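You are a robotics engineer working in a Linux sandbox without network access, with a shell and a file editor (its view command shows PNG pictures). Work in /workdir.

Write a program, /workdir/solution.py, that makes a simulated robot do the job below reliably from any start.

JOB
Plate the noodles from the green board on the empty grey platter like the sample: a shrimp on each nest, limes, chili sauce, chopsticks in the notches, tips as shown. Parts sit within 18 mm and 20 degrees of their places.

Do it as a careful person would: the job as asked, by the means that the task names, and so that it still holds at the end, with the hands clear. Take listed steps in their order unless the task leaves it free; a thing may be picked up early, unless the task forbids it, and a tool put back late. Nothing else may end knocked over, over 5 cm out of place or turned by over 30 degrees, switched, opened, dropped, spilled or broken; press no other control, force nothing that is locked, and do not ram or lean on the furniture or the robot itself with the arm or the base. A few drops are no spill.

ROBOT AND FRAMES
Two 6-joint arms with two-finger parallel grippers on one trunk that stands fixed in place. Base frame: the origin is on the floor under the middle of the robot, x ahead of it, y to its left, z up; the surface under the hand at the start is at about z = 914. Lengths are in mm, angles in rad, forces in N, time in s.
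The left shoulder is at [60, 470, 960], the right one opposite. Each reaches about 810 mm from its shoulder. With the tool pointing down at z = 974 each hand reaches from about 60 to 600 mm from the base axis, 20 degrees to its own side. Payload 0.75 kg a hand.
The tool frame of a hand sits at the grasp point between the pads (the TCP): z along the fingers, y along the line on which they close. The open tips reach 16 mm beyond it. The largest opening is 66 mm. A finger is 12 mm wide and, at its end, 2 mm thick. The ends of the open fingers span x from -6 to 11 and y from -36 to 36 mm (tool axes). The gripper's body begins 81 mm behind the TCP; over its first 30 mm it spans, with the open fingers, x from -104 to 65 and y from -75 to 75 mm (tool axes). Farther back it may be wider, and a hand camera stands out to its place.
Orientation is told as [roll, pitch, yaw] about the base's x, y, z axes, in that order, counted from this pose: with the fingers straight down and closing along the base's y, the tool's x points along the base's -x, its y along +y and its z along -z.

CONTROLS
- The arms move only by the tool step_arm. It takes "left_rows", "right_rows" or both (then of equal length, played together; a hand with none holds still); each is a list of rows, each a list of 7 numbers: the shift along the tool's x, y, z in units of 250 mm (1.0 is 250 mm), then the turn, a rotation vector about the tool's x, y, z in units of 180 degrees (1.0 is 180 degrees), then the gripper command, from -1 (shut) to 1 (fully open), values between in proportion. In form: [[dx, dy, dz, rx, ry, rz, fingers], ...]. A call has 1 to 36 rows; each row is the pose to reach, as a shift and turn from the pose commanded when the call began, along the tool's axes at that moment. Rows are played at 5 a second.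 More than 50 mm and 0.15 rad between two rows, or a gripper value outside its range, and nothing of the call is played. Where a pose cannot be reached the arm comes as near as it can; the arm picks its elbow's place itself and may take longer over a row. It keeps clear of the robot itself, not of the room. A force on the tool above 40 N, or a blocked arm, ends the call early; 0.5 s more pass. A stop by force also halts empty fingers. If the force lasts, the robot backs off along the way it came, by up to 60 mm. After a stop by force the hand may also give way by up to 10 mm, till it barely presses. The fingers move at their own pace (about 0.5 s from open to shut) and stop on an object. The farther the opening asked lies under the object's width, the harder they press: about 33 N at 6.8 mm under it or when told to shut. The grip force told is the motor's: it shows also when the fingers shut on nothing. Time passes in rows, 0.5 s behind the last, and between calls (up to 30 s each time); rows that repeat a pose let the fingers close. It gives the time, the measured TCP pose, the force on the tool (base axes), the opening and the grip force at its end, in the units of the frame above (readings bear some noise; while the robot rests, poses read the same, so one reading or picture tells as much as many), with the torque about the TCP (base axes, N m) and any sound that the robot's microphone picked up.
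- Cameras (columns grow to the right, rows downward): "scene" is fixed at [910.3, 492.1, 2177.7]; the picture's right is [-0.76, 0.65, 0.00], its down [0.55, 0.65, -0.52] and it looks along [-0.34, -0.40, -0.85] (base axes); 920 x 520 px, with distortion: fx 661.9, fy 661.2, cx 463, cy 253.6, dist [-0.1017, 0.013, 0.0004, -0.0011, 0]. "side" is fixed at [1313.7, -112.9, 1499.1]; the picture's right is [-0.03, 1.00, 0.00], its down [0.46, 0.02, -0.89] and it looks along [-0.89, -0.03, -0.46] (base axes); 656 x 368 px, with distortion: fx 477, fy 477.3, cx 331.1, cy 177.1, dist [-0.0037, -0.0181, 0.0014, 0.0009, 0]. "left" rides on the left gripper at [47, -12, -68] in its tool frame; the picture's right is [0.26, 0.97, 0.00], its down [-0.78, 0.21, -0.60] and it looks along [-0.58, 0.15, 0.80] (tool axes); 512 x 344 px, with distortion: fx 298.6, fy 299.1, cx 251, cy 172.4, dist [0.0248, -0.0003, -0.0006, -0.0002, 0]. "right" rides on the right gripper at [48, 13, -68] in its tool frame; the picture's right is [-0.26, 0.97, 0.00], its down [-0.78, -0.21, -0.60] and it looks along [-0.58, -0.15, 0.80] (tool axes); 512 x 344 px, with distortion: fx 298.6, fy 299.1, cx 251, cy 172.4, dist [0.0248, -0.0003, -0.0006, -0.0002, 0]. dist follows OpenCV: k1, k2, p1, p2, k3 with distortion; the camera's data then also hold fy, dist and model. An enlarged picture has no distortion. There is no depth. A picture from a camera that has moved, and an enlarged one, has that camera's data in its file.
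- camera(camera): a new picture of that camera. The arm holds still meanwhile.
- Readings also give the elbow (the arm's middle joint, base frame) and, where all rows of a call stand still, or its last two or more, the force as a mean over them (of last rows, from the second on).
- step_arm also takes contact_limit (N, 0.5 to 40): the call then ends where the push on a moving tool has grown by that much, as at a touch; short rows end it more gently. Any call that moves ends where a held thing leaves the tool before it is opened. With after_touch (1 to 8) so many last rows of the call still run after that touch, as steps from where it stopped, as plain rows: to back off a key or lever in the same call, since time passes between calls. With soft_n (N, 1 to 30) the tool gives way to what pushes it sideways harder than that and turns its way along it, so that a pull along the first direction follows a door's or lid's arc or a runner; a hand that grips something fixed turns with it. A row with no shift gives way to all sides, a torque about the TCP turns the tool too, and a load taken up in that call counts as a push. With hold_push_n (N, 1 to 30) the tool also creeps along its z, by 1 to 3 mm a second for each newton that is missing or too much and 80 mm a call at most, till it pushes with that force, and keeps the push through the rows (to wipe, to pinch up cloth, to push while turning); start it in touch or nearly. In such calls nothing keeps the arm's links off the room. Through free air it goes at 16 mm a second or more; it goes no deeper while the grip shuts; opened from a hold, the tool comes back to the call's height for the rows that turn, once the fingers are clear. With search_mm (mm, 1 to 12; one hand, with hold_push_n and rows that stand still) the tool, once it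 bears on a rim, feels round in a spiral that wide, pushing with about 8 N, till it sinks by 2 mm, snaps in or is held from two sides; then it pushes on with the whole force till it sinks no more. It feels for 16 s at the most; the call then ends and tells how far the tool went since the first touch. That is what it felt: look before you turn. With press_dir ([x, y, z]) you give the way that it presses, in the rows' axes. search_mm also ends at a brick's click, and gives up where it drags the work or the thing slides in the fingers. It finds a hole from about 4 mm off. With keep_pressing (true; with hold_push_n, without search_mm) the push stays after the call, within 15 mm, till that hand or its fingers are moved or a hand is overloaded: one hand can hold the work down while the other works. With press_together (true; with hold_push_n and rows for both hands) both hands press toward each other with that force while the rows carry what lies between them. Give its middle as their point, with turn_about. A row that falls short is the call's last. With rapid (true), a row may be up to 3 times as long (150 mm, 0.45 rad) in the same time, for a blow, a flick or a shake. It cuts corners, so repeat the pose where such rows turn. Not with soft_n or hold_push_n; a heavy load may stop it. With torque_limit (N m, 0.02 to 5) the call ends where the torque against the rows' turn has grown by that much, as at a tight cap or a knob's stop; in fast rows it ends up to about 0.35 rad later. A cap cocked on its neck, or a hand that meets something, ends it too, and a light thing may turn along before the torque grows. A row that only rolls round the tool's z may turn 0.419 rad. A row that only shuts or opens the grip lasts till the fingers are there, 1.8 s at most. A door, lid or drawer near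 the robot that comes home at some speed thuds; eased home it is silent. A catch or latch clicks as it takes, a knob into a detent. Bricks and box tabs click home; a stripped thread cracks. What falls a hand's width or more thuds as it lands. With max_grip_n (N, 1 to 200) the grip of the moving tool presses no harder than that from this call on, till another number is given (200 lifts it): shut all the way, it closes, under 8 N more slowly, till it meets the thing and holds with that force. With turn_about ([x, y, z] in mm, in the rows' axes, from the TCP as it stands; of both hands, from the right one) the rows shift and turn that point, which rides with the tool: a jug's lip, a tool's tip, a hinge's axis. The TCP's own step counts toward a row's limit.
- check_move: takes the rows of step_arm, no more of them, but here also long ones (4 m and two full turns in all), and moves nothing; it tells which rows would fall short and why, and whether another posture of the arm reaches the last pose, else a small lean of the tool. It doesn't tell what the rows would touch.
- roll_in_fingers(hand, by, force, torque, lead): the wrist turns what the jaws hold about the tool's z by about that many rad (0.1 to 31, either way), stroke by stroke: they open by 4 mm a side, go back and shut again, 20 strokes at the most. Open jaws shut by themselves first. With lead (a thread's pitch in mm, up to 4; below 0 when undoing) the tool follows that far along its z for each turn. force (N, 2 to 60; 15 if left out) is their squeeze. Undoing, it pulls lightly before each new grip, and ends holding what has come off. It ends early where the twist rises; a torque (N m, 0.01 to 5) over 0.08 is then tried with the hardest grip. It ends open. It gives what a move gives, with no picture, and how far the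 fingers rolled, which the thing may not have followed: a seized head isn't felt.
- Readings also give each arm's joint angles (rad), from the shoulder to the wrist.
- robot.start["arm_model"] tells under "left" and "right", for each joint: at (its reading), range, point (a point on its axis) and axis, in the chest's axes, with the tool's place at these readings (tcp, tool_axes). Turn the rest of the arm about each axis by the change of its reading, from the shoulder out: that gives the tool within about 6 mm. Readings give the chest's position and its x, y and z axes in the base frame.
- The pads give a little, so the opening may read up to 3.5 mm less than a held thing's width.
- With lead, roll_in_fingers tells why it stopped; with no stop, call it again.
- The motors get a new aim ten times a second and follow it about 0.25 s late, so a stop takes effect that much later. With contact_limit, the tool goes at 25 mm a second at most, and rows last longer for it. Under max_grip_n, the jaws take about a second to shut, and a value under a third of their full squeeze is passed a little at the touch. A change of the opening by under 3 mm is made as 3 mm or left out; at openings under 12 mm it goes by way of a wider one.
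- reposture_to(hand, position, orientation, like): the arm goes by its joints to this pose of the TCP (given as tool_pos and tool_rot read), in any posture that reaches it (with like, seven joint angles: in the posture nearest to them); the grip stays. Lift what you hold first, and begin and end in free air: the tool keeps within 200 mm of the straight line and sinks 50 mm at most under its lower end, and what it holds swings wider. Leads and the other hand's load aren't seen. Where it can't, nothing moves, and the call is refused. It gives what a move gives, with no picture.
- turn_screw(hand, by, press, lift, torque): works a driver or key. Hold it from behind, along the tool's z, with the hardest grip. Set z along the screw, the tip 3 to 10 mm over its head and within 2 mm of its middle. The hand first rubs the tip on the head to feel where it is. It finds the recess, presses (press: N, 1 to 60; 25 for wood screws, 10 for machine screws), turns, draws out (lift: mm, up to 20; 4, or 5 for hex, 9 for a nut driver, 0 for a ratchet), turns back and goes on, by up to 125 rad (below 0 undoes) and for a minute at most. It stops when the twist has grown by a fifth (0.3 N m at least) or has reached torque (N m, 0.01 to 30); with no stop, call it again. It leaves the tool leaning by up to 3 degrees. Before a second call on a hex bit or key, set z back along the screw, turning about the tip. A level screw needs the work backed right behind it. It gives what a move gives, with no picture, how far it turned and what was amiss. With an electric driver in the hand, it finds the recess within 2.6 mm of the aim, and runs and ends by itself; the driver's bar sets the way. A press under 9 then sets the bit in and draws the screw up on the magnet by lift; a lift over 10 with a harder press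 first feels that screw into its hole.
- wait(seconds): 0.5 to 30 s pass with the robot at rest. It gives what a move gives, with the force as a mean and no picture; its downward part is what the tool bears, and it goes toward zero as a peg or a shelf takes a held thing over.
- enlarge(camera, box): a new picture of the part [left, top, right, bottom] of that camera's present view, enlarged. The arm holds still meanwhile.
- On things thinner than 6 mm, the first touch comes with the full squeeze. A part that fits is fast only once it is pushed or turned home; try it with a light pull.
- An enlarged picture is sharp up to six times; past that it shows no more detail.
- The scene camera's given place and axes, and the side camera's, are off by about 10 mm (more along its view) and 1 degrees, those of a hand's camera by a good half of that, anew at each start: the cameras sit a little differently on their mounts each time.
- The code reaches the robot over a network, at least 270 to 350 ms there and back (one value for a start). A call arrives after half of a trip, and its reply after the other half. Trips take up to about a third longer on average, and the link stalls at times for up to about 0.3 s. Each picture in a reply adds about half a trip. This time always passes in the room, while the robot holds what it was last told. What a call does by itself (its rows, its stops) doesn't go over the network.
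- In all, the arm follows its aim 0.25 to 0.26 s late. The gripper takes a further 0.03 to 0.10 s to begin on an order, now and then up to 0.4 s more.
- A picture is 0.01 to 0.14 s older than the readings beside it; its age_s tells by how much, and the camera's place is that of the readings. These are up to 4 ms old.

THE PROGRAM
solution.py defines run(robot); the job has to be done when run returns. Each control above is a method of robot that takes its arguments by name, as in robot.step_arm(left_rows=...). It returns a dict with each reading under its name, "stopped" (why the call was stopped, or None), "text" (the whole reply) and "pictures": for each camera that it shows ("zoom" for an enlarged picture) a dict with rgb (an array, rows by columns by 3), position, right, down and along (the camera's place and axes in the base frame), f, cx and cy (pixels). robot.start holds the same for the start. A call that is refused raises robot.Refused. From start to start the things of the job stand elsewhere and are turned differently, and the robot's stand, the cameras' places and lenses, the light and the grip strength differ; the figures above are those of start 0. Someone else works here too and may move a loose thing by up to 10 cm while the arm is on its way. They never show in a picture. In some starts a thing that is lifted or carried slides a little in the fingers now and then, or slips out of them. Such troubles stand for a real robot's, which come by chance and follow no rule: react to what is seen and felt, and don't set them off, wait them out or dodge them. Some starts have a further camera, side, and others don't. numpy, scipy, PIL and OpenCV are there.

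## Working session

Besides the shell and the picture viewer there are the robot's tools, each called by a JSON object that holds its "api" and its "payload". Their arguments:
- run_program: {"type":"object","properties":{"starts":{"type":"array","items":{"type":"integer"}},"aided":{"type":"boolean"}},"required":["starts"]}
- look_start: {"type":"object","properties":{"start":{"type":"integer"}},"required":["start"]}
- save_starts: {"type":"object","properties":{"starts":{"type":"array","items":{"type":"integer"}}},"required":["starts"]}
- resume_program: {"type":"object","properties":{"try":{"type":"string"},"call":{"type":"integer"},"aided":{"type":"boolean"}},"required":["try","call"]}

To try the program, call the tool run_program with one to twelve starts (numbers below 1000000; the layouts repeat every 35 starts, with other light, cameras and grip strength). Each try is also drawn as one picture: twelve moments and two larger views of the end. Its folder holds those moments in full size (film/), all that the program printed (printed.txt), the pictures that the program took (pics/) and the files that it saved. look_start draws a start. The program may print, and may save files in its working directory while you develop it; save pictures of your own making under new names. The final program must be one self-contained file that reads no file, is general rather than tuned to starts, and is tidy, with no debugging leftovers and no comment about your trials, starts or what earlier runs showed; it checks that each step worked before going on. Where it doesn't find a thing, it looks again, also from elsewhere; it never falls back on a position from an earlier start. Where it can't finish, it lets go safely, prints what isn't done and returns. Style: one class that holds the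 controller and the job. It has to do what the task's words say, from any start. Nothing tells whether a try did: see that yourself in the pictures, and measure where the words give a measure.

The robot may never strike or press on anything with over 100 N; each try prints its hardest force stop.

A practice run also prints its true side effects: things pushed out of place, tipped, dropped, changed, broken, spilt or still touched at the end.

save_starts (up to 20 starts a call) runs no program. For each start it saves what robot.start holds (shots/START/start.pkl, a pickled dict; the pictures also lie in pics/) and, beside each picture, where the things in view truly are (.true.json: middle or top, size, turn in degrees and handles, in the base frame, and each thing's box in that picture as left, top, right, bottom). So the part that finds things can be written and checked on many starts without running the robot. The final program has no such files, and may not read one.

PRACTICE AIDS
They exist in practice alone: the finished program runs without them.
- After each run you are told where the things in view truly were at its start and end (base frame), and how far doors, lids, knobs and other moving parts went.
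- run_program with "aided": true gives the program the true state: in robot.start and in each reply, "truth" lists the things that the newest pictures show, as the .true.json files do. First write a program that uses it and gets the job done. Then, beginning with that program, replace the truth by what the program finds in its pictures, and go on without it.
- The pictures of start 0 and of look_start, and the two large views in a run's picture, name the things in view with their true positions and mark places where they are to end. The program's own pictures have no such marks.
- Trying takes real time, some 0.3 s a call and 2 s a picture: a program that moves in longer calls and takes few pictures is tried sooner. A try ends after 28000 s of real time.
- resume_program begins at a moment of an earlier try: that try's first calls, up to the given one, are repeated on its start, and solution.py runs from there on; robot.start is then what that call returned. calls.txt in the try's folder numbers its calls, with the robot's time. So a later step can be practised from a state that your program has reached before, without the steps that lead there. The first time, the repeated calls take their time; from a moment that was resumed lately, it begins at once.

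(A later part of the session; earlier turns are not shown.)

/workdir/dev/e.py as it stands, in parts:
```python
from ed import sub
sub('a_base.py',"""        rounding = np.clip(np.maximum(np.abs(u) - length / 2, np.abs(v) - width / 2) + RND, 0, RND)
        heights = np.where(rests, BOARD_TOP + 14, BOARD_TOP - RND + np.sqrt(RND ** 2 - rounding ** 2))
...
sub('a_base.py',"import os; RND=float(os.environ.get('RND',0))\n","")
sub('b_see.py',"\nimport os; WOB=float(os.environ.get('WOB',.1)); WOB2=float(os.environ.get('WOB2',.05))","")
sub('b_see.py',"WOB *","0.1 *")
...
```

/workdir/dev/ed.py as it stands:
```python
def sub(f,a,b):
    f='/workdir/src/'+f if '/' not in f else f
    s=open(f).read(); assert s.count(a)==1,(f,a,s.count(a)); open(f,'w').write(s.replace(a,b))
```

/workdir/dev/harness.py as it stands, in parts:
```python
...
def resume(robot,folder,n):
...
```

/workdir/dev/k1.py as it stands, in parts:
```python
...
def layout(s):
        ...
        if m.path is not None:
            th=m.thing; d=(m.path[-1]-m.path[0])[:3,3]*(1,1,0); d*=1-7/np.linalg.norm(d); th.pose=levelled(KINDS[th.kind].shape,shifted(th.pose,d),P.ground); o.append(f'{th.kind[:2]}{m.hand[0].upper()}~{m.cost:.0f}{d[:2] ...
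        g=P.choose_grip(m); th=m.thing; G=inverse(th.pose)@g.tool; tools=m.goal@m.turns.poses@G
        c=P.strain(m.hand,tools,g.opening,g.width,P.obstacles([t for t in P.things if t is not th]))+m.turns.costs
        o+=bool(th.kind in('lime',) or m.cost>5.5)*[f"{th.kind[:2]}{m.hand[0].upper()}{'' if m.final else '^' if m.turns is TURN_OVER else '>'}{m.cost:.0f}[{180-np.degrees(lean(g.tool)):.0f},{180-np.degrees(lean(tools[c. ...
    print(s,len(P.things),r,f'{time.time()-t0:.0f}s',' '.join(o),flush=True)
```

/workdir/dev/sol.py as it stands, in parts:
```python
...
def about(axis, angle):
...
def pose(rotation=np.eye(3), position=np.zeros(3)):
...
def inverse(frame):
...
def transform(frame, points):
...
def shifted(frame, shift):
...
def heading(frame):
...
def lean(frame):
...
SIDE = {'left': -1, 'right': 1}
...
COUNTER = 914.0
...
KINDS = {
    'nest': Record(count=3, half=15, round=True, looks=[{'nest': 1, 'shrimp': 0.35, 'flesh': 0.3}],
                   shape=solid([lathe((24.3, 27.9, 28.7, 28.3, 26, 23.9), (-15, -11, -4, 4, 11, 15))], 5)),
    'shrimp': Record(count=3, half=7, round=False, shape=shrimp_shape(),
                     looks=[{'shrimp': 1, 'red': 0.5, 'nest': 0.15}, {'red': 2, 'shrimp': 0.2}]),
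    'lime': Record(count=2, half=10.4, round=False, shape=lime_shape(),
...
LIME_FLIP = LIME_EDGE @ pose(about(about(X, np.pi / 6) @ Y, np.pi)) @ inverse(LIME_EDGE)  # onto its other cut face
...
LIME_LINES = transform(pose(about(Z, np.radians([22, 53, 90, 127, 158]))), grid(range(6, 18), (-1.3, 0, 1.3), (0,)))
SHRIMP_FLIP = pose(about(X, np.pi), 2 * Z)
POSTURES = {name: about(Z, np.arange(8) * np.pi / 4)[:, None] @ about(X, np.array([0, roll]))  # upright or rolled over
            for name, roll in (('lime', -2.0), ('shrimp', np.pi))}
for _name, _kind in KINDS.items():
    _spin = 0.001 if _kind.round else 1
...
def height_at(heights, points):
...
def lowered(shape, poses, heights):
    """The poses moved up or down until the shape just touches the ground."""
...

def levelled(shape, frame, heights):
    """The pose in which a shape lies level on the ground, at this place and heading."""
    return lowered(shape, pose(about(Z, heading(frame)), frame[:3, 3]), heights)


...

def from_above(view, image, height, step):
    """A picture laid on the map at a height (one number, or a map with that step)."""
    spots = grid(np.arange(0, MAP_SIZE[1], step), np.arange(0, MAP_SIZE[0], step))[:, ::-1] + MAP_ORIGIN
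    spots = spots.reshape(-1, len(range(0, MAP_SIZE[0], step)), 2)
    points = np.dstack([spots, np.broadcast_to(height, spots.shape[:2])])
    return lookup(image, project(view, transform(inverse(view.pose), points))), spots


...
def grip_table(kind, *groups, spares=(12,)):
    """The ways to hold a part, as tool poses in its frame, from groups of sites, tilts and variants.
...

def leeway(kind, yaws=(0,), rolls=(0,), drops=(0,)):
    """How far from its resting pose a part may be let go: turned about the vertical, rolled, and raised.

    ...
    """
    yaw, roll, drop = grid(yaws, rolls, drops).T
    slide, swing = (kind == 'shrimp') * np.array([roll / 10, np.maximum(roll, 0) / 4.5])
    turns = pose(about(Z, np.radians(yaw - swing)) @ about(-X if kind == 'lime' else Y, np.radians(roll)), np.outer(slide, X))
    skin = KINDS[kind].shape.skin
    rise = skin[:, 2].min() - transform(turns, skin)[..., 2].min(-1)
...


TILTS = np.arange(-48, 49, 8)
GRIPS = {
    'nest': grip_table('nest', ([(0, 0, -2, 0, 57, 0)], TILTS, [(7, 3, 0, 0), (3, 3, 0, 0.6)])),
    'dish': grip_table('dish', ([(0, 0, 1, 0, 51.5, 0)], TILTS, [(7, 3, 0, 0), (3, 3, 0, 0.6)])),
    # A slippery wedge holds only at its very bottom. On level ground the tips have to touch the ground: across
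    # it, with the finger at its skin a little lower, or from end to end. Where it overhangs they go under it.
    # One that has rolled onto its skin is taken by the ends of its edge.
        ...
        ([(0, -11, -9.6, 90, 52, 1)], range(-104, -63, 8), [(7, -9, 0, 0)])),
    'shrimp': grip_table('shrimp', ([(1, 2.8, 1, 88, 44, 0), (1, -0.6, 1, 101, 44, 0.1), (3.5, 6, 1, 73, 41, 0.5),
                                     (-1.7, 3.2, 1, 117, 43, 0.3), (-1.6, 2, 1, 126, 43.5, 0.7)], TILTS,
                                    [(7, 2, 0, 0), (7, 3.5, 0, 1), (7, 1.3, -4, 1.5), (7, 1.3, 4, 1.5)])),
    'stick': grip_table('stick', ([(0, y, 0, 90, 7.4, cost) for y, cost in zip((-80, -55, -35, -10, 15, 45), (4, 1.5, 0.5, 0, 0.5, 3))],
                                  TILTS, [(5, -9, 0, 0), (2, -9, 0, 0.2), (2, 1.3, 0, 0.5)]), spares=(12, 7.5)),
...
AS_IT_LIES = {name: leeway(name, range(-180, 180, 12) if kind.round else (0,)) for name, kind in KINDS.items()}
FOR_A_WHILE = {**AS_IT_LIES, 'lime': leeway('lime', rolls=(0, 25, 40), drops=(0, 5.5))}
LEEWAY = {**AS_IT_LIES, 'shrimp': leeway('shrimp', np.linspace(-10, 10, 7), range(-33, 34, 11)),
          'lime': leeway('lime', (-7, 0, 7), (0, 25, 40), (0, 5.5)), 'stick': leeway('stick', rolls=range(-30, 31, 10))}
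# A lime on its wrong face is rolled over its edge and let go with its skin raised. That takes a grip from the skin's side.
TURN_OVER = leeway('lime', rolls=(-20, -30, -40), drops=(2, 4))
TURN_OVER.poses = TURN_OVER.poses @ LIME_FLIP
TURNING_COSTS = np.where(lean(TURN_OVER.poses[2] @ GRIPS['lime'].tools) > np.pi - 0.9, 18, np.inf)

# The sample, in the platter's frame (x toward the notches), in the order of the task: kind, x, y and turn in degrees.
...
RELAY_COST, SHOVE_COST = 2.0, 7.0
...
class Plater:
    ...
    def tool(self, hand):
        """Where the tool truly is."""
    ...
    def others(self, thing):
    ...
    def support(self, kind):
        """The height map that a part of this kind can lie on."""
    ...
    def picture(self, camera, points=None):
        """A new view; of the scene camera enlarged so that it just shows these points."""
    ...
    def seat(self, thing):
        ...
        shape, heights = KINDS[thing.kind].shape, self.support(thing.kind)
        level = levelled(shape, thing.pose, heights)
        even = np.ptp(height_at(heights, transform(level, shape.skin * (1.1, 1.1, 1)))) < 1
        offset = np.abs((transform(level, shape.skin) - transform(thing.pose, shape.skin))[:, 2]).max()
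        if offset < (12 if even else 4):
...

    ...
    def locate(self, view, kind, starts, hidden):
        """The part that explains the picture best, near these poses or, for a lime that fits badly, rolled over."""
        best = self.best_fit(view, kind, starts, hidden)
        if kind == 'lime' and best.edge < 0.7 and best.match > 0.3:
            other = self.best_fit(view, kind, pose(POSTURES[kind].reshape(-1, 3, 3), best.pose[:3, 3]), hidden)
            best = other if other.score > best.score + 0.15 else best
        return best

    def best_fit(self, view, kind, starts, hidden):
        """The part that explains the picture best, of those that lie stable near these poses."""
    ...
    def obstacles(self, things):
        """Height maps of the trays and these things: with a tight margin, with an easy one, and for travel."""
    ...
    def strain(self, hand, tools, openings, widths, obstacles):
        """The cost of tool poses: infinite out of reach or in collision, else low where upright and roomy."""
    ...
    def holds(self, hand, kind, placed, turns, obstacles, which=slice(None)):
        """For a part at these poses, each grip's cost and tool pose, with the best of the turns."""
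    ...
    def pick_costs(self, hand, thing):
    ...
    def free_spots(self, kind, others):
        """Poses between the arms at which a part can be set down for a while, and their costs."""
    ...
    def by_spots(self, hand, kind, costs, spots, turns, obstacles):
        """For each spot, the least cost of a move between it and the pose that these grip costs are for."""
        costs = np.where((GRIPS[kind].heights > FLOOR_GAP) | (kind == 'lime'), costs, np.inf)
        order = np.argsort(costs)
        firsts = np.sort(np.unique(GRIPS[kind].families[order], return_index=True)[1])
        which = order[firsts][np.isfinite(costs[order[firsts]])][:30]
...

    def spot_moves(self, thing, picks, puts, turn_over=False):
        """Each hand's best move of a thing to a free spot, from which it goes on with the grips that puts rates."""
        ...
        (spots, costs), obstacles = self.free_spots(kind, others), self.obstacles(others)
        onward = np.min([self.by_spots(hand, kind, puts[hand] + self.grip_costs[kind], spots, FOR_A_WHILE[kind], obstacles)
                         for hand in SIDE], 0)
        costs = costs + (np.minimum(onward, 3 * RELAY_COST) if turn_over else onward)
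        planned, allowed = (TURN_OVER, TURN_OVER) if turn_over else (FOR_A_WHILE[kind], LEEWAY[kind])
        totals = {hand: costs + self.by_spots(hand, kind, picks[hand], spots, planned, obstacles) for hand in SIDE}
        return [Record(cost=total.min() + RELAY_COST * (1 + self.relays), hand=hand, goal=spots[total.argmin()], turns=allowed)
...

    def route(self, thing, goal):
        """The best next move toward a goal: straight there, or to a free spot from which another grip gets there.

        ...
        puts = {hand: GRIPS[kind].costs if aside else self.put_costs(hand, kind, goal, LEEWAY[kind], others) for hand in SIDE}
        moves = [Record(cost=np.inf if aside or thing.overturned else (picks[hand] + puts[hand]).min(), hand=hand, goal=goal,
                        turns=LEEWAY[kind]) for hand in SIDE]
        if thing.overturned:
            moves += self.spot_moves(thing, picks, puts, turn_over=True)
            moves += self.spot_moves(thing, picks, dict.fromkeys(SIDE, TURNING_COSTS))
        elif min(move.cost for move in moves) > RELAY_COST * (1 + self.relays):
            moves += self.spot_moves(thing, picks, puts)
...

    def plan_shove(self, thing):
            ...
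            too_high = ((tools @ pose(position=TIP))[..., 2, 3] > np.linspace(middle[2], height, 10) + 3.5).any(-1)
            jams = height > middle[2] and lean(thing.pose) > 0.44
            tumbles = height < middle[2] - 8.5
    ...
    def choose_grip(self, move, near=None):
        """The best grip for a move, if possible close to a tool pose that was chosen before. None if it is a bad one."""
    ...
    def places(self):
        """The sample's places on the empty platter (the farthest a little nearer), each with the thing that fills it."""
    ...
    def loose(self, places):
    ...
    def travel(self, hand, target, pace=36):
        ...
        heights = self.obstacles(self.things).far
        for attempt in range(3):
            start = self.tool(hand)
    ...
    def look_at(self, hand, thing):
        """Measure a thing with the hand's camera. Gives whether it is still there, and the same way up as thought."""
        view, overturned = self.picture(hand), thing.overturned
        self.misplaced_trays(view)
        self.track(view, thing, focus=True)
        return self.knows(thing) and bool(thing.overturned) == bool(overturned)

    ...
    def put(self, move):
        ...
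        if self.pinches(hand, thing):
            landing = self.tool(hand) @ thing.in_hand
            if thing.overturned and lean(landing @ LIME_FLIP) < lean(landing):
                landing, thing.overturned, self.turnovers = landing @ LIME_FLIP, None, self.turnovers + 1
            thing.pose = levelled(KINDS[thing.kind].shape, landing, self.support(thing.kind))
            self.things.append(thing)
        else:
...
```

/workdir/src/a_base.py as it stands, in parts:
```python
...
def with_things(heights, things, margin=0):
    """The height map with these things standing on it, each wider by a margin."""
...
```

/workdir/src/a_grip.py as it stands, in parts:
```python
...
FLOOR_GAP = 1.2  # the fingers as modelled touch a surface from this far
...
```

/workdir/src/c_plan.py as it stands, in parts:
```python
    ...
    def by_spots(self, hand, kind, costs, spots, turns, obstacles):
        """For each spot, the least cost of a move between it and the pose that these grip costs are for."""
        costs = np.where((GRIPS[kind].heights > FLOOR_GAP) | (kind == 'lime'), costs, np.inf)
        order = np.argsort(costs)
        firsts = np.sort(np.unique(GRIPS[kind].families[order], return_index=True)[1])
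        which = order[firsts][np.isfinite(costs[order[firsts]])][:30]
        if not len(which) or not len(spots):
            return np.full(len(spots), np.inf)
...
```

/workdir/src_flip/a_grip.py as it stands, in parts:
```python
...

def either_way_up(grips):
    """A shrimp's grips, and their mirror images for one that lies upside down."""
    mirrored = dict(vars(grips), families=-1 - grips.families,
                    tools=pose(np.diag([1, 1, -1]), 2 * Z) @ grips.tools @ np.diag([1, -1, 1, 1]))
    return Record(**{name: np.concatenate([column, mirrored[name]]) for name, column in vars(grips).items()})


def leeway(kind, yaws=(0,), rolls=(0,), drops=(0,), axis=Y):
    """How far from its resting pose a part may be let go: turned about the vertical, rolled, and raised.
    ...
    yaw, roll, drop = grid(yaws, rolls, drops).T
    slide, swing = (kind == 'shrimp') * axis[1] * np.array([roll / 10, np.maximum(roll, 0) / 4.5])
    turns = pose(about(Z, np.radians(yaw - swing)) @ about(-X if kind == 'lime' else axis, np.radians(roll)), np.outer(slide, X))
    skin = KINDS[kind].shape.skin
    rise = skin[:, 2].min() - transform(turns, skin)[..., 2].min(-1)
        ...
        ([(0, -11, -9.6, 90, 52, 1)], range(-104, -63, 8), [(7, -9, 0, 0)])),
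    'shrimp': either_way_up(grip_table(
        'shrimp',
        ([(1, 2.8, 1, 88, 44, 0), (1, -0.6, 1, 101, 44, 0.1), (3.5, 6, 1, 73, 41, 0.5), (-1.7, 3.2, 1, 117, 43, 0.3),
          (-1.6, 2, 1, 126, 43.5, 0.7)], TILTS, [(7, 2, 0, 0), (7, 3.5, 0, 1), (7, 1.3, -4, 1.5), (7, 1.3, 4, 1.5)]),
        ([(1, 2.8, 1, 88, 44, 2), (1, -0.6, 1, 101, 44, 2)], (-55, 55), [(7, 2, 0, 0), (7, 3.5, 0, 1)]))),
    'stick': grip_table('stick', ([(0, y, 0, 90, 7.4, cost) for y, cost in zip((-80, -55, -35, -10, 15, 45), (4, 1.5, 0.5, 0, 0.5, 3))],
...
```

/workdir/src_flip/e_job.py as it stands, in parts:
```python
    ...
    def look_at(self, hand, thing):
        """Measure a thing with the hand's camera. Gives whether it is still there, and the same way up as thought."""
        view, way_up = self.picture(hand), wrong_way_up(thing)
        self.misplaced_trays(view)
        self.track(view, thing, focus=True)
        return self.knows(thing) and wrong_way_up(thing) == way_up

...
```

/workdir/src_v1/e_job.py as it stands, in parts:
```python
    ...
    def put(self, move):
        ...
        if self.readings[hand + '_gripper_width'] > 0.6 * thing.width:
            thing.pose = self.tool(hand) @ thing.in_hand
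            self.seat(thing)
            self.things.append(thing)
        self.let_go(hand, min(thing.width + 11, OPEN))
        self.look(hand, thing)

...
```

```bash
cd /workdir/dev; export OMP_NUM_THREADS=1; cp -r ../src ../src_v10; cat > e1.py <<'E'
from ed import sub
sub('a_base.py','''SHRIMP_FLIP = pose(about(X, np.pi), 2 * Z)
POSTURES = {name: about(Z, np.arange(8) * np.pi / 4)[:, None] @ about(X, np.array([0, roll]))  # upright or rolled over
            for name, roll in (('lime', -2.0), ('shrimp', np.pi))}
''','''SHRIMP_FLIP = pose(about(X, 3.0), 0.5 * Z)  # as it lies upside down
''')
sub('a_base.py','''def levelled(shape, frame, heights):
    """The pose in which a shape lies level on the ground, at this place and heading."""
    return lowered(shape, pose(about(Z, heading(frame)), frame[:3, 3]), heights)
''','''def upside_down(thing):
    return thing.kind == 'shrimp' and lean(thing.pose) > np.pi / 2


def wrong_way_up(thing):
    return bool(thing.overturned or upside_down(thing))


def levelled(thing, heights):
    """The pose in which a thing lies flat on the ground, at its place and heading and the same way up."""
    rest = SHRIMP_FLIP if upside_down(thing) else pose()
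    flat = pose(about(Z, heading(thing.pose @ inverse(rest))), thing.pose[:3, 3]) @ rest
    return lowered(KINDS[thing.kind].shape, flat, heights)
''')
sub('a_grip.py','''def leeway(kind, yaws=(0,), rolls=(0,), drops=(0,)):''','''def either_way_up(grips):
    """A shrimp's grips, and their mirror images for one that lies upside down."""
    mirror = np.diag([1, -1, 1, 1])
    mirrored = dict(vars(grips), families=-1 - grips.families, tools=inverse(SHRIMP_FLIP) @ mirror @ grips.tools @ mirror)
    return Record(**{name: np.concatenate([column, mirrored[name]]) for name, column in vars(grips).items()})


def leeway(kind, yaws=(0,), rolls=(0,), drops=(0,), axis=Y):''')
sub('a_grip.py','''    slide, swing = (kind == 'shrimp') * np.array([roll / 10, np.maximum(roll, 0) / 4.5])
    turns = pose(about(Z, np.radians(yaw - swing)) @ about(-X if kind == 'lime' else Y, np.radians(roll)), np.outer(slide, X))
''','''    slide, swing = (kind == 'shrimp') * axis[1] * np.array([roll / 10, np.maximum(roll, 0) / 4.5])
    turns = pose(about(Z, np.radians(yaw - swing)) @ about(axis, np.radians(roll)), np.outer(slide, X))
''')
sub('a_grip.py','''    'shrimp': grip_table('shrimp', ([(1, 2.8, 1, 88, 44, 0), (1, -0.6, 1, 101, 44, 0.1), (3.5, 6, 1, 73, 41, 0.5),
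                                     (-1.7, 3.2, 1, 117, 43, 0.3), (-1.6, 2, 1, 126, 43.5, 0.7)], TILTS,
                                    [(7, 2, 0, 0), (7, 3.5, 0, 1), (7, 1.3, -4, 1.5), (7, 1.3, 4, 1.5)])),
''','''    'shrimp': either_way_up(grip_table(
        'shrimp',
        ([(1, 2.8, 1, 88, 44, 0), (1, -0.6, 1, 101, 44, 0.1), (3.5, 6, 1, 73, 41, 0.5), (-1.7, 3.2, 1, 117, 43, 0.3),
          (-1.6, 2, 1, 126, 43.5, 0.7)], TILTS, [(7, 2, 0, 0), (7, 3.5, 0, 1), (7, 1.3, -4, 1.5), (7, 1.3, 4, 1.5)]))),
''')
sub('a_grip.py',"""leeway('lime', rolls=(0, 25, 40), drops=(0, 5.5))}""","""leeway('lime', rolls=(0, 25, 40), drops=(0, 5.5), axis=-X)}""")
sub('a_grip.py',"""leeway('lime', (-7, 0, 7), (0, 25, 40), (0, 5.5)),""","""leeway('lime', (-7, 0, 7), (0, 25, 40), (0, 5.5), -X),""")
sub('a_grip.py','''TURN_OVER = leeway('lime', rolls=(-20, -30, -40), drops=(2, 4))
TURN_OVER.poses = TURN_OVER.poses @ LIME_FLIP
TURNING_COSTS = np.where(lean(TURN_OVER.poses[2] @ GRIPS['lime'].tools) > np.pi - 0.9, 18, np.inf)
''','''# A shrimp that lies upside down is stood on its tail, leaning so that it falls the right way up.
TURN_OVER = {'lime': leeway('lime', rolls=(20, 30, 40), drops=(2, 4), axis=X),
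             'shrimp': leeway('shrimp', rolls=range(79, 63, -3), drops=(2, 8), axis=X)}
TURN_OVER['lime'].poses = TURN_OVER['lime'].poses @ LIME_FLIP
TURN_OVER['shrimp'].costs = 0.7 * (TURN_OVER['shrimp'].costs - TURN_OVER['shrimp'].costs.min())
TURNING_COSTS = {name: np.where((lean(np.array([[rest], [TURN_OVER[name].poses[2]]]) @ GRIPS[name].tools) > np.pi - 0.9).all(0),
                                18, np.inf) for name, rest in (('lime', pose()), ('shrimp', SHRIMP_FLIP))}
''')
sub('b_see.py','''        level = levelled(shape, thing.pose, heights)
''','''        level = levelled(thing, heights)
''')
sub('b_see.py','''near these poses or, for a lime that fits badly, rolled over."""
        best = self.best_fit(view, kind, starts, hidden)
        if kind == 'lime' and best.edge < 0.7 and best.match > 0.3:
            other = self.best_fit(view, kind, pose(POSTURES[kind].reshape(-1, 3, 3), best.pose[:3, 3]), hidden)
            best = other if other.score > best.score + 0.15 else best
''','''near these poses or, where it fits badly, rolled over."""
        best = self.best_fit(view, kind, starts, hidden)
        if kind in TURN_OVER and best.edge < 0.7 and best.match > 0.3:
            rolls = np.array([0, -2.0] if kind == 'lime' else [0] if upside_down(best) else [lean(SHRIMP_FLIP)])
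            postures = about(Z, np.arange(8) * np.pi / 4)[:, None] @ about(X, rolls)
            other = self.best_fit(view, kind, pose(postures.reshape(-1, 3, 3), best.pose[:3, 3]), hidden)
            among_noodles = view.name in SIDE and best.pose[2, 3] > COUNTER + 32 and upside_down(other)
            best = other if other.score > best.score + (0.15 if kind == 'lime' else 0.3 if among_noodles else 0.05) else best
''')
sub('c_plan.py',"order = np.argsort(costs)\n        firsts","order = np.argsort(costs, kind='stable')\n        firsts")
sub('c_plan.py','''        onward = np.min([self.by_spots(hand, kind, puts[hand] + self.grip_costs[kind], spots, FOR_A_WHILE[kind], obstacles)
                         for hand in SIDE], 0)
        costs = costs + (np.minimum(onward, 3 * RELAY_COST) if turn_over else onward)
        planned, allowed = (TURN_OVER, TURN_OVER) if turn_over else (FOR_A_WHILE[kind], LEEWAY[kind])
''','''        planned, allowed = FOR_A_WHILE[kind], LEEWAY[kind]
        if turn_over:
            planned = allowed = TURN_OVER[kind]
            costs = costs + np.maximum(90 - height_at(self.room, spots[:, :3, 3]), 0) / 10
        elif upside_down(thing):
            spots, allowed = spots @ SHRIMP_FLIP, planned
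        onward = np.min([self.by_spots(hand, kind, puts[hand] + self.grip_costs[kind], spots, FOR_A_WHILE[kind], obstacles)
                         for hand in SIDE], 0)
        costs = costs + (np.minimum(onward, 3 * RELAY_COST) if turn_over else onward)
''')
sub('c_plan.py','''        moves = [Record(cost=np.inf if aside or thing.overturned else (picks[hand] + puts[hand]).min(), hand=hand, goal=goal,
                        turns=LEEWAY[kind]) for hand in SIDE]
        if thing.overturned:
            moves += self.spot_moves(thing, picks, puts, turn_over=True)
            moves += self.spot_moves(thing, picks, dict.fromkeys(SIDE, TURNING_COSTS))
''','''        moves = [Record(cost=np.inf if aside or wrong_way_up(thing) else (picks[hand] + puts[hand]).min(), hand=hand,
                        goal=goal, turns=LEEWAY[kind]) for hand in SIDE]
        if wrong_way_up(thing):
            moves += self.spot_moves(thing, picks, puts, turn_over=True)
            moves += self.spot_moves(thing, picks, dict.fromkeys(SIDE, TURNING_COSTS[kind]))
''')
sub('c_plan.py',"jams = height > middle[2] and lean(thing.pose) > 0.44","jams = height > middle[2] and np.sin(lean(thing.pose)) > 0.43")
sub('e_job.py',"view, overturned = self.picture(hand), thing.overturned","view, way_up = self.picture(hand), wrong_way_up(thing)")
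sub('e_job.py',"bool(thing.overturned) == bool(overturned)","wrong_way_up(thing) == way_up")
sub('e_job.py','''            landing = self.tool(hand) @ thing.in_hand
            if thing.overturned and lean(landing @ LIME_FLIP) < lean(landing):
                landing, thing.overturned, self.turnovers = landing @ LIME_FLIP, None, self.turnovers + 1
            thing.pose = levelled(KINDS[thing.kind].shape, landing, self.support(thing.kind))
''','''            thing.pose = self.tool(hand) @ thing.in_hand
            if thing.overturned and lean(thing.pose @ LIME_FLIP) < lean(thing.pose):
                thing.pose, thing.overturned, self.turnovers = thing.pose @ LIME_FLIP, None, self.turnovers + 1
            thing.pose = levelled(thing, self.support(thing.kind))
''')
sub('/workdir/dev/harness.py',"m.turns is TURN_OVER else","m.turns is TURN_OVER.get(m.thing.kind) else")
sub('/workdir/dev/k1.py',"'^' if m.turns is TURN_OVER else","'^' if m.turns is TURN_OVER.get(th.kind) else")
sub('/workdir/dev/k1.py',"th.overturned&=m.turns is not TURN_OVER","th.overturned&=m.turns is not TURN_OVER.get(th.kind)")
sub('/workdir/dev/k1.py',"th.pose=levelled(KINDS[th.kind].shape,shifted(th.pose,d),P.ground)","th.pose=shifted(th.pose,d); th.pose=levelled(th,P.ground)")
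E
python k1.py 6 14 2 3 | cut -c1-250; python e1.py; ./mk.sh; python k1.py 6 14 2 3 | cut -c1-250; python -c "
from sol import *
print(transform(SHRIMP_FLIP,KINDS['shrimp'].shape.skin)[:,2].min(), {k:np.isfinite(v).sum() for k,v in TURNING_COSTS.items()})"
```

```text
import 1.792363166809082 {'nest': 52, 'dish': 52, 'lime': 372, 'shrimp': 520, 'stick': 936}
6 11 19 44s neL>7[0,0] shL>9[0,0,w44] shR7[40,47,w44] shL>6[0,0,w44] liL>11[16,16,w52] liR9[41,41,w22] liL>6[33,33,w22] liR2[25,25,w22]
14 11 19 50s neL>6[0,0] shL>9[0,0,w44] shR7[48,48,w44] shL>6[0,0,w44] liL>10[8,8,w52] liR9[41,41,w22] liL>6[3,16,w23] liR2[25,25,w22]
2 11 19 41s liL2[33,33,w22] liL>22[41,41,w22] liR0[8,8,w22]
3 11 17 40s liL5[2,32,w52] liL^21[48,42,w52] liL2[0,0,w52] stL>7[24,24] stL>6[24,24]
import 1.5041804313659668 {'nest': 52, 'dish': 52, 'lime': 372, 'shrimp': 1040, 'stick': 936}
6 11 19 47s neL>7[0,0] shL>9[0,0,w44] shR7[40,47,w44] shL>6[0,0,w44] liL>11[16,16,w52] liR9[41,41,w22] liL>6[33,33,w22] liR2[25,25,w22]
14 11 19 47s neL>6[0,0] shL>9[0,0,w44] shR7[48,48,w44] shL>6[0,0,w44] liL>10[8,8,w52] liR9[41,41,w22] liL>6[3,16,w23] liR2[25,25,w22]
2 11 19 46s liL2[33,33,w22] liL>22[41,41,w22] liR0[8,8,w22]
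3 11 17 48s liL5[2,32,w52] liL^21[48,42,w52] liL2[0,0,w52] stL>7[24,24] stL>6[24,24]
-8.146151272350135 {'lime': np.int64(12), 'shrimp': np.int64(24)}
```

```bash
cd /workdir/dev; export OMP_NUM_THREADS=1; python - <<'E'
from ed import sub
sub('a_base.py',"pose(about(X, 3.0), 0.5 * Z)","pose(about(X, 3.0), Z)")
E
./mk.sh; cat > k5.py <<'E'
# planner dry run for an upside-down shrimp
from k1 import *
from multiprocessing import Pool
def job(a):
    s,seed=a; rng=np.random.default_rng(seed); P=layout(s); sh=KINDS['shrimp'].shape
    for p in P.places():
        if p.kind=='nest': t=min((t for t in P.loose(P.places()) if t.kind=='nest'),key=lambda t:0); t.pose=p.pose
    th=[t for t in P.things if t.kind=='shrimp'][0]; pl=[p for p in P.places() if p.kind=='shrimp'][rng.integers(3)]
    while 1:
        u=rng.random(); at=u*th.pose[:3,3]+(1-u)*pl.pose[:3,3]+rng.normal(0,35,3)*(1,1,0)
        if seed%5==0: at=pl.pose[:3,3]
        c=Record(kind='shrimp',pose=pose(about(Z,rng.uniform(-3.14,3.14)),at)@SHRIMP_FLIP); c.pose=levelled(c,P.support('shrimp'))
        pts=transform(c.pose,sh.skin)
        if seed%5==0 or np.ptp(height_at(with_things(P.ground,P.others(th),3),pts))<1 and height_at(P.room,pts).min()>0: break
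    th.pose=c.pose; o=[f'{s} at {th.pose[:3,3].round()} yaw {np.degrees(heading(th.pose@inverse(SHRIMP_FLIP))):.0f}:']
    for r in range(6):
        m=P.route(th,pl.pose)
        if not np.isfinite(m.cost): o.append('STUCK'); break
        if m.path is not None:
            d=(m.path[-1]-m.path[0])[:3,3]*(1,1,0); d*=1-7/np.linalg.norm(d); th.pose=shifted(th.pose,d); th.pose=levelled(th,P.ground); o.append(f'~{m.cost:.0f}'); continue
        g=P.choose_grip(m); G=inverse(th.pose)@g.tool; tools=m.goal@m.turns.poses@G
        c=P.strain(m.hand,tools,g.opening,g.width,P.obstacles(P.others(th)))+m.turns.costs; k=c.argmin(); flip=m.turns is TURN_OVER['shrimp']
        o.append(f"{m.hand[0].upper()}{'' if m.final else '^' if flip else '>'}{m.cost:.0f}[{180-np.degrees(lean(g.tool)):.0f},{180-np.degrees(lean(tools[k])):.0f}"+flip*f" roll {np.degrees(lean(m.turns.poses[k])):.0f} d{k%2} w{g.width:.0f} {m.goal[:3,3].round()}"+']'); th.pose=m.goal; P.relays+=1
        if m.final: break
    return ' '.join(o)
if __name__=='__main__':
    for r in Pool(2).imap(job,[(s,10*s+k) for s in (0,6,14,2,9,3) for k in (range(4) if s%2 else range(1,5))]): print(r,flush=True)
E
timeout 550 python k5.py
```

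```text
0 at [468.  55. 933.] yaw 81: L>23[16,16] L>24[0,0] L>26[0,0] L>28[0,0] L>30[0,0] L>32[0,0]
0 at [426.  83. 933.] yaw 73: L>23[16,16] L>24[0,0] L>26[0,0] L>28[0,0] L>30[0,0] L>32[0,0]
0 at [363.  66. 933.] yaw -179: L>22[0,0] L>24[0,0] L>26[0,0] L>28[0,0] L>30[0,0] L>32[0,0]
0 at [437. 166. 933.] yaw -44: L>22[0,0] L>24[0,0] L>26[0,0] L>28[0,0] L>30[0,0] L>32[0,0]
6 at [597. 250. 933.] yaw 179: L>24[32,32] L^20[40,56 roll 76 d0 w44 [450. -90. 928.]] R3[32,32]
6 at [599. 259. 933.] yaw 153: L>24[16,16] R^21[48,51 roll 73 d1 w44 [420. -90. 928.]] R4[16,24]
6 at [571. -41. 929.] yaw 174: L^25[48,51 roll 76 d0 w41 [420. -90. 928.]] R4[16,24]
6 at [559. 148. 933.] yaw 21: L>25[24,24] R^21[48,51 roll 73 d1 w44 [420. -90. 928.]] R4[16,24]
14 at [430. 416. 933.] yaw 36: L>23[0,0] L>25[0,0] L>27[0,0] L>29[0,0] L>31[0,0] L>33[0,0]
14 at [478. -43. 929.] yaw 147: ~10 R>24[8,8] L>25[0,0] L>27[0,0] L>29[0,0] L>31[0,0]
14 at [436. 441. 933.] yaw 137: L>23[0,0] L>25[0,0] L>27[0,0] L>29[0,0] L>31[0,0] L>33[0,0]
14 at [481. -76. 929.] yaw -154: L^16[40,56 roll 76 d0 w44 [360.   0. 922.]] R0[8,8]
2 at [564. 196. 933.] yaw 102: L>26[8,8] R>24[8,8] R>26[0,0] R>28[0,0] R>30[0,0] R>32[0,0]
2 at [585.  32. 923.] yaw 107: STUCK
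2 at [543. 153. 933.] yaw 102: L>26[8,8] R>24[8,8] R>26[0,0] R>28[0,0] R>30[0,0] R>32[0,0]
2 at [484. 155. 933.] yaw 149: L>27[16,16] R>24[8,8] R>26[0,0] R>28[0,0] R>30[0,0] R>32[0,0]
9 at [516. -94. 959.] yaw -135: L^12[48,57 roll 67 d0 w44 [435.  30. 922.]] R1[24,24]
9 at [445.  43. 923.] yaw -111: ~8 R^19[48,51 roll 76 d0 w41 [ 435. -120.  928.]] R1[8,8]
9 at [513. -86. 959.] yaw -125: R^11[48,57 roll 67 d0 w44 [ 435. -120.  928.]] R1[16,16]
9 at [482. 362. 933.] yaw 172: L>23[8,8] R^17[48,51 roll 73 d1 w44 [ 435. -120.  928.]] R1[8,8]
3 at [448. -90. 959.] yaw 132: R>22[8,8] L^16[48,51 roll 73 d1 w44 [375. -75. 928.]] R0[8,8]
3 at [416. 442. 933.] yaw -143: ~8 ~8 L>22[8,8] R>24[8,8] R>26[8,8] R>28[8,8]
3 at [453. 341. 933.] yaw -66: L>22[8,8] R>24[8,8] R>26[8,8] R>28[8,8] R>30[8,8] R>32[8,8]
3 at [453. 399. 933.] yaw -93: L>22[8,8] R>24[8,8] R>26[8,8] R>28[8,8] R>30[8,8] R>32[8,8]
```

```bash
cd /workdir/dev; export OMP_NUM_THREADS=1; python - <<'E'
from ed import sub
sub('/workdir/dev/k5.py',"        m=P.route(th,pl.pose)\n","        m=P.route(th,pl.pose)\n        if upside_down(th): pk={h:P.pick_costs(h,th)[0] for h in SIDE}; o.append('(%.0f)'%min(x.cost for x in P.spot_moves(th,pk,dict.fromkeys(SIDE,GRIPS['shrimp'].costs),True)))\n")
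sub('/workdir/dev/k5.py',"range(6):","range(3):")
E
timeout 550 python k5.py
```

```text
0 at [468.  55. 933.] yaw 81: (inf) L>23[16,16] (inf) L>24[0,0] (inf) L>26[0,0]
0 at [426.  83. 933.] yaw 73: (inf) L>23[16,16] (inf) L>24[0,0] (inf) L>26[0,0]
0 at [363.  66. 933.] yaw -179: (inf) L>22[0,0] (inf) L>24[0,0] (inf) L>26[0,0]
0 at [437. 166. 933.] yaw -44: (inf) L>22[0,0] (inf) L>24[0,0] (inf) L>26[0,0]
6 at [597. 250. 933.] yaw 179: (19) L>24[32,32] (16) L^20[40,56 roll 76 d0 w44 [450. -90. 928.]] R3[32,32]
6 at [599. 259. 933.] yaw 153: (inf) L>24[16,16] (17) R^21[48,51 roll 73 d1 w44 [420. -90. 928.]] R4[16,24]
6 at [571. -41. 929.] yaw 174: (20) L^25[48,51 roll 76 d0 w41 [420. -90. 928.]] R4[16,24]
6 at [559. 148. 933.] yaw 21: (inf) L>25[24,24] (17) R^21[48,51 roll 73 d1 w44 [420. -90. 928.]] R4[16,24]
14 at [430. 416. 933.] yaw 36: (inf) L>23[0,0] (inf) L>25[0,0] (inf) L>27[0,0]
14 at [478. -43. 929.] yaw 147: (inf) ~10 (inf) R>24[8,8] (inf) L>25[0,0]
14 at [436. 441. 933.] yaw 137: (inf) L>23[0,0] (inf) L>25[0,0] (inf) L>27[0,0]
14 at [481. -76. 929.] yaw -154: (15) L^16[40,56 roll 76 d0 w44 [360.   0. 922.]] R0[8,8]
2 at [564. 196. 933.] yaw 102: (inf) L>26[8,8] (inf) R>24[8,8] (26) R>26[0,0]
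2 at [585.  32. 923.] yaw 107: (inf) STUCK
2 at [543. 153. 933.] yaw 102: (inf) L>26[8,8] (inf) R>24[8,8] (26) R>26[0,0]
2 at [484. 155. 933.] yaw 149: (inf) L>27[16,16] (inf) R>24[8,8] (26) R>26[0,0]
9 at [516. -94. 959.] yaw -135: (10) L^12[48,57 roll 67 d0 w44 [435.  30. 922.]] R1[24,24]
9 at [445.  43. 923.] yaw -111: (inf) ~8 (19) R^19[48,51 roll 76 d0 w41 [ 435. -120.  928.]] R1[8,8]
9 at [513. -86. 959.] yaw -125: (9) R^11[48,57 roll 67 d0 w44 [ 435. -120.  928.]] R1[16,16]
9 at [482. 362. 933.] yaw 172: (inf) L>23[8,8] (16) R^17[48,51 roll 73 d1 w44 [ 435. -120.  928.]] R1[8,8]
3 at [448. -90. 959.] yaw 132: (inf) R>22[8,8] (16) L^16[48,51 roll 73 d1 w44 [375. -75. 928.]] R0[8,8]
3 at [416. 442. 933.] yaw -143: (inf) ~8 (inf) ~8 (inf) L>22[8,8]
3 at [453. 341. 933.] yaw -66: (inf) L>22[8,8] (inf) R>24[8,8] (inf) R>26[8,8]
3 at [453. 399. 933.] yaw -93: (inf) L>22[8,8] (inf) R>24[8,8] (inf) R>26[8,8]
```

```bash
cd /workdir/dev; export OMP_NUM_THREADS=1; cat > k6.py <<'E'
from k1 import *
from multiprocessing import Pool
def job(s):
    P=layout(s)
    for p in P.places():
        if p.kind=='nest': t=min((t for t in P.loose(P.places()) if t.kind=='nest'),key=lambda t:0); t.pose=p.pose
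    th=[t for t in P.things if t.kind=='shrimp'][0]; ot=P.others(th); spots,c=P.free_spots('shrimp',ot); ob=P.obstacles(ot); G=GRIPS['shrimp']
    rest=SHRIMP_FLIP@G.tools; tilt=np.degrees(np.arctan2(-rest[:,1,2],-rest[:,2,2]))
    o=[f'{s} spots {len(spots)}']
    for tl in (32,40,48):
      for camup in (1,0):
        w=np.where((np.abs(np.abs(tilt)-tl)<1.5)&(rest[:,1,2]>0)&((rest[:,2,0]>0)==camup)&(G.costs<0.15)&(lean(rest)>2))[0]
        r=[]
        for h in SIDE:
            pk=P.holds(h,'shrimp',spots@SHRIMP_FLIP,AS_IT_LIES['shrimp'],ob,w)[0]; n=np.isfinite(pk).any(1).sum(); q=[]
            for d in (2,10,20):
                best=99
                for roll in (88,85,82,79,76,73,70,67):
                    T=leeway('shrimp',rolls=(roll,),drops=(d,),axis=X); pt=P.holds(h,'shrimp',spots,T,ob,w)[0]
                    if (np.isfinite(pt).any(0)&np.isfinite(pk).any(0)).any(): best=roll
                q.append(best)
            r.append(f'{h[0]}{n}:{q}')
        o.append(f'   {tl}{"u" if camup else "d"}({len(w)}) '+' '.join(r))
    return o[0]+'\n'+''.join(o[1:4])+'\n'+''.join(o[4:])
for r in Pool(2).imap(job,(0,14,2,3,6,1,4,5)): print(r,flush=True)
E
timeout 550 python k6.py
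```

```text
0 spots 93
   32u(2) l25:[85, 85, 85] r15:[85, 85, 85]   32d(2) l31:[99, 88, 85] r22:[99, 88, 85]   40u(2) l13:[76, 76, 76] r5:[76, 76, 76]
   40d(2) l21:[82, 79, 76] r12:[82, 79, 76]   48u(2) l0:[99, 99, 99] r0:[99, 99, 99]   48d(2) l9:[73, 70, 67] r6:[73, 70, 67]
14 spots 199
   32u(2) l93:[85, 85, 85] r81:[85, 85, 85]   32d(2) l104:[99, 88, 85] r89:[99, 88, 85]   40u(2) l61:[76, 76, 76] r66:[76, 76, 76]
   40d(2) l78:[82, 79, 76] r87:[82, 79, 76]   48u(2) l0:[99, 99, 99] r0:[99, 99, 99]   48d(2) l64:[76, 73, 70] r60:[76, 73, 70]
2 spots 70
   32u(2) l16:[85, 85, 85] r21:[85, 85, 85]   32d(2) l12:[99, 88, 85] r20:[99, 88, 85]   40u(2) l15:[76, 76, 76] r16:[76, 76, 76]
   40d(2) l16:[82, 79, 76] r19:[82, 79, 76]   48u(2) l0:[99, 99, 99] r0:[99, 99, 99]   48d(2) l17:[76, 73, 70] r18:[76, 73, 70]
3 spots 140
   32u(2) l25:[85, 85, 85] r34:[85, 85, 85]   32d(2) l32:[99, 88, 85] r47:[99, 88, 85]   40u(2) l18:[76, 76, 76] r26:[76, 76, 76]
   40d(2) l23:[82, 79, 76] r30:[82, 79, 76]   48u(2) l0:[99, 99, 99] r0:[99, 99, 99]   48d(2) l21:[76, 73, 70] r26:[76, 73, 70]
6 spots 174
   32u(2) l27:[85, 85, 85] r29:[85, 85, 85]   32d(2) l37:[99, 88, 85] r50:[99, 88, 85]   40u(2) l11:[76, 76, 76] r18:[76, 76, 76]
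   40d(2) l32:[82, 79, 76] r37:[82, 79, 76]   48u(2) l0:[99, 99, 99] r0:[99, 99, 99]   48d(2) l24:[73, 70, 67] r23:[73, 70, 67]
1 spots 189
   32u(2) l53:[85, 85, 85] r68:[85, 85, 85]   32d(2) l64:[99, 88, 85] r91:[99, 88, 85]   40u(2) l38:[76, 76, 76] r59:[76, 76, 76]
   40d(2) l50:[82, 79, 76] r83:[82, 79, 76]   48u(2) l0:[99, 99, 99] r0:[99, 99, 99]   48d(2) l39:[73, 70, 67] r61:[73, 70, 67]
4 spots 197
   32u(2) l77:[85, 85, 85] r92:[85, 85, 85]   32d(2) l90:[99, 99, 88] r120:[99, 88, 85]   40u(2) l46:[76, 76, 76] r59:[76, 76, 76]
   40d(2) l60:[85, 82, 79] r90:[82, 79, 76]   48u(2) l0:[99, 99, 99] r0:[99, 99, 99]   48d(2) l49:[79, 76, 70] r59:[73, 70, 67]
5 spots 267
   32u(2) l114:[85, 85, 85] r99:[85, 85, 85]   32d(2) l129:[99, 88, 85] r138:[99, 88, 85]   40u(2) l64:[76, 76, 76] r66:[76, 76, 76]
   40d(2) l93:[82, 79, 76] r96:[82, 79, 76]   48u(2) l0:[99, 99, 99] r0:[99, 99, 99]   48d(2) l82:[73, 70, 67] r71:[73, 70, 67]
```

```bash
cd /workdir/dev; export OMP_NUM_THREADS=1; python - <<'E'
from ed import sub
sub('a_grip.py','''TURN_OVER = {'lime': leeway('lime', rolls=(20, 30, 40), drops=(2, 4), axis=X),
             'shrimp': leeway('shrimp', rolls=range(79, 63, -3), drops=(2, 8), axis=X)}
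TURN_OVER['lime'].poses = TURN_OVER['lime'].poses @ LIME_FLIP
TURN_OVER['shrimp'].costs = 0.7 * (TURN_OVER['shrimp'].costs - TURN_OVER['shrimp'].costs.min())
TURNING_COSTS = {name: np.where((lean(np.array([[rest], [TURN_OVER[name].poses[2]]]) @ GRIPS[name].tools) > np.pi - 0.9).all(0),
                                18, np.inf) for name, rest in (('lime', pose()), ('shrimp', SHRIMP_FLIP))}
''','''TURN_OVER = {'lime': leeway('lime', rolls=(30, 20, 40), drops=(2, 4), axis=X),
             'shrimp': leeway('shrimp', rolls=range(82, 66, -3), drops=(3, 12), axis=X)}
TURN_OVER['lime'].poses = TURN_OVER['lime'].poses @ LIME_FLIP
TURN_OVER['shrimp'].costs = 0.4 * (TURN_OVER['shrimp'].costs - TURN_OVER['shrimp'].costs.min())
TURNING_COSTS = {name: np.where(lean(turns.poses[0] @ GRIPS[name].tools) > np.pi - 0.9, 18, np.inf)
                 for name, turns in TURN_OVER.items()}
''')
sub('c_plan.py','''        costs = np.where((GRIPS[kind].heights > FLOOR_GAP) | (kind == 'lime'), costs, np.inf)
        order = np.argsort(costs, kind='stable')
''','''        from_above = (lean(spots[:1, None, None] @ turns.poses[:, None] @ GRIPS[kind].tools) > np.pi - 1).any((0, 1))
        costs = np.where(from_above & ((GRIPS[kind].heights > FLOOR_GAP) | (kind == 'lime')), costs, np.inf)
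        order = np.argsort(costs)
'''.replace('from_above','downward'))
sub('c_plan.py',"        if not len(which) or not len(spots):","        if not len(which):")
sub('c_plan.py',"dict.fromkeys(SIDE, TURNING_COSTS[kind]))","dict.fromkeys(SIDE, TURNING_COSTS[kind] + RELAY_COST * self.relays))")
sub('/workdir/dev/k5.py',"range(3):","range(5):")
sub('/workdir/dev/k5.py',"        if upside_down(th): pk","        if 0: pk")
E
./mk.sh; timeout 570 python k5.py
```

```text
0 at [468.  55. 933.] yaw 81: L>22[16,16] R^16[48,51 roll 73 d1 w44 [480. -30. 922.]] R1[16,16]
0 at [426.  83. 933.] yaw 73: L>23[16,16] L^13[48,51 roll 73 d1 w44 [450.  90. 932.]] L2[32,32]
0 at [363.  66. 933.] yaw -179: L^15[40,55 roll 79 d0 w41 [360.  60. 932.]] L2[32,32]
0 at [437. 166. 933.] yaw -44: L^17[48,56 roll 76 d1 w44 [360.  60. 932.]] R1[24,24]
6 at [597. 250. 933.] yaw 179: L^14[40,56 roll 76 d0 w44 [450. -90. 928.]] R3[32,32]
6 at [599. 259. 933.] yaw 153: L^15[40,55 roll 79 d0 w41 [420. -90. 928.]] R3[32,32]
6 at [571. -41. 929.] yaw 174: L^20[48,54 roll 73 d1 w41 [420. -90. 928.]] R4[16,24]
6 at [559. 148. 933.] yaw 21: L>24[24,24] R^18[40,57 roll 76 d0 w44 [420. -90. 928.]] R4[16,24]
14 at [430. 416. 933.] yaw 36: L^14[48,51 roll 73 d1 w44 [360.   0. 922.]] R3[32,32]
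14 at [478. -43. 929.] yaw 147: ~10 R>23[8,8] L^14[40,56 roll 76 d0 w44 [360.   0. 922.]] R0[8,8]
14 at [436. 441. 933.] yaw 137: L^16[40,56 roll 76 d0 w44 [375. -75. 928.]] ~15 R10[16,32]
14 at [481. -76. 929.] yaw -154: L^11[40,56 roll 76 d0 w44 [360.   0. 922.]] R0[8,8]
2 at [564. 196. 933.] yaw 102: L>25[8,8] R^13[48,48 roll 76 d1 w44 [420. -90. 928.]] R0[8,8]
2 at [585.  32. 923.] yaw 107: STUCK
2 at [543. 153. 933.] yaw 102: L>25[8,8] R^13[48,48 roll 76 d1 w44 [420. -90. 928.]] R0[8,8]
2 at [484. 155. 933.] yaw 149: L>27[16,16] R^13[48,48 roll 76 d1 w44 [ 420. -120.  928.]] R1[16,16]
9 at [516. -94. 959.] yaw -135: L^9[48,57 roll 67 d1 w44 [ 435. -120.  928.]] R1[16,16]
9 at [445.  43. 923.] yaw -111: ~8 R^14[48,54 roll 73 d1 w41 [ 435. -120.  928.]] R1[8,8]
9 at [513. -86. 959.] yaw -125: R^9[48,57 roll 67 d0 w44 [ 435. -120.  928.]] R1[16,16]
9 at [482. 362. 933.] yaw 172: L^11[40,56 roll 76 d1 w44 [ 435. -120.  928.]] R1[16,16]
3 at [448. -90. 959.] yaw 132: R>22[8,8] L^12[40,56 roll 76 d0 w44 [ 390. -105.  928.]] R0[8,8]
3 at [416. 442. 933.] yaw -143: ~8 ~8 L^11[40,57 roll 76 d0 w44 [375. -75. 928.]] R1[16,16]
3 at [453. 341. 933.] yaw -66: L^13[40,55 roll 82 d0 w43 [360.   0. 928.]] L1[8,8]
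3 at [453. 399. 933.] yaw -93: L^12[40,55 roll 79 d0 w41 [360.   0. 928.]] L1[8,8]
```

```bash
cd /workdir; cat dev/stub.py; ls -d runs/035*; cat > dev/rs.sh <<'E'
#!/bin/bash
echo "import sys; sys.path.insert(0,'/workdir/dev'); import harness
def run(robot): harness.resume(robot,'$1',$2)" > /workdir/solution.py
E
chmod +x dev/rs.sh; dev/rs.sh 035_start714 248; cat solution.py
```

```text
import sys; sys.path.insert(0,'/workdir/dev')
from harness import run
runs/035_start671
runs/035_start679
runs/035_start681
runs/035_start691
runs/035_start706
runs/035_start714
runs/035_start716
runs/035_start726
import sys; sys.path.insert(0,'/workdir/dev'); import harness
def run(robot): harness.resume(robot,'035_start714',248)
```

{"api": "resume_program", "payload": {"try": "035_start714", "call": 248, "aided": true}}

```text
start 714: the program ran to its end; ended at 1372 s after 254 calls; force stops 0; side effects: none; picture: runs/036_start714/film.png
truly, at the start (base frame, mm): oblong platter middle [513.0, -92.0, 923.0], turned -165.0 degrees; noodle nest middle [521.0, 464.0, 939.0], turned -57.0 degrees; noodle nest middle [571.0, 378.0, 937.0], turned -3.0 degrees; noodle nest middle [568.0, 276.0, 939.0], turned 180.0 degrees; jumbo shrimp middle [430.0, 436.0, 931.0], turned -83.0 degrees; jumbo shrimp middle [463.0, 274.0, 931.0], turned 80.0 degrees; jumbo shrimp middle [463.0, 194.0, 931.0], turned 81.0 degrees; lime wedge middle [529.0, 170.0, 934.0], turned -57.0 degrees; lime wedge middle [317.0, 211.0, 931.0], turned 3.0 degrees; chili sauce dish middle [373.0, 132.0, 931.0], turned -147.0 degrees; red chopstick middle [385.0, 355.0, 942.0], turned -173.0 degrees; red chopstick middle [349.0, 351.0, 942.0], turned -173.0 degrees; garnish board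 middle [444.0, 327.0, 926.0], turned -83.0 degrees
truly, at the end (base frame, mm): oblong platter middle [513.0, -92.0, 923.0], turned -165.0 degrees; noodle nest middle [626.0, -101.0, 935.0], turned -117.0 degrees; noodle nest middle [492.0, -134.0, 935.0], turned -99.0 degrees; noodle nest middle [564.0, -114.0, 935.0], turned 143.0 degrees; jumbo shrimp middle [626.0, -99.0, 957.0], turned -143.0 degrees; jumbo shrimp middle [492.0, -134.0, 957.0], turned -142.0 degrees; jumbo shrimp middle [562.0, -114.0, 957.0], turned -133.0 degrees; lime wedge middle [601.0, -27.0, 930.0], turned -172.0 degrees; lime wedge middle [538.0, -42.0, 930.0], turned -164.0 degrees; chili sauce dish middle [462.0, -62.0, 931.0], turned -120.0 degrees; red chopstick middle [408.0, -120.0, 931.0], turned -164.0 degrees; red chopstick middle [383.0, -125.0, 931.0], turned -165.0 degrees; sample dish middle [461.0, -482.0, 966.0], turned -92.0 degrees
empty: []
```

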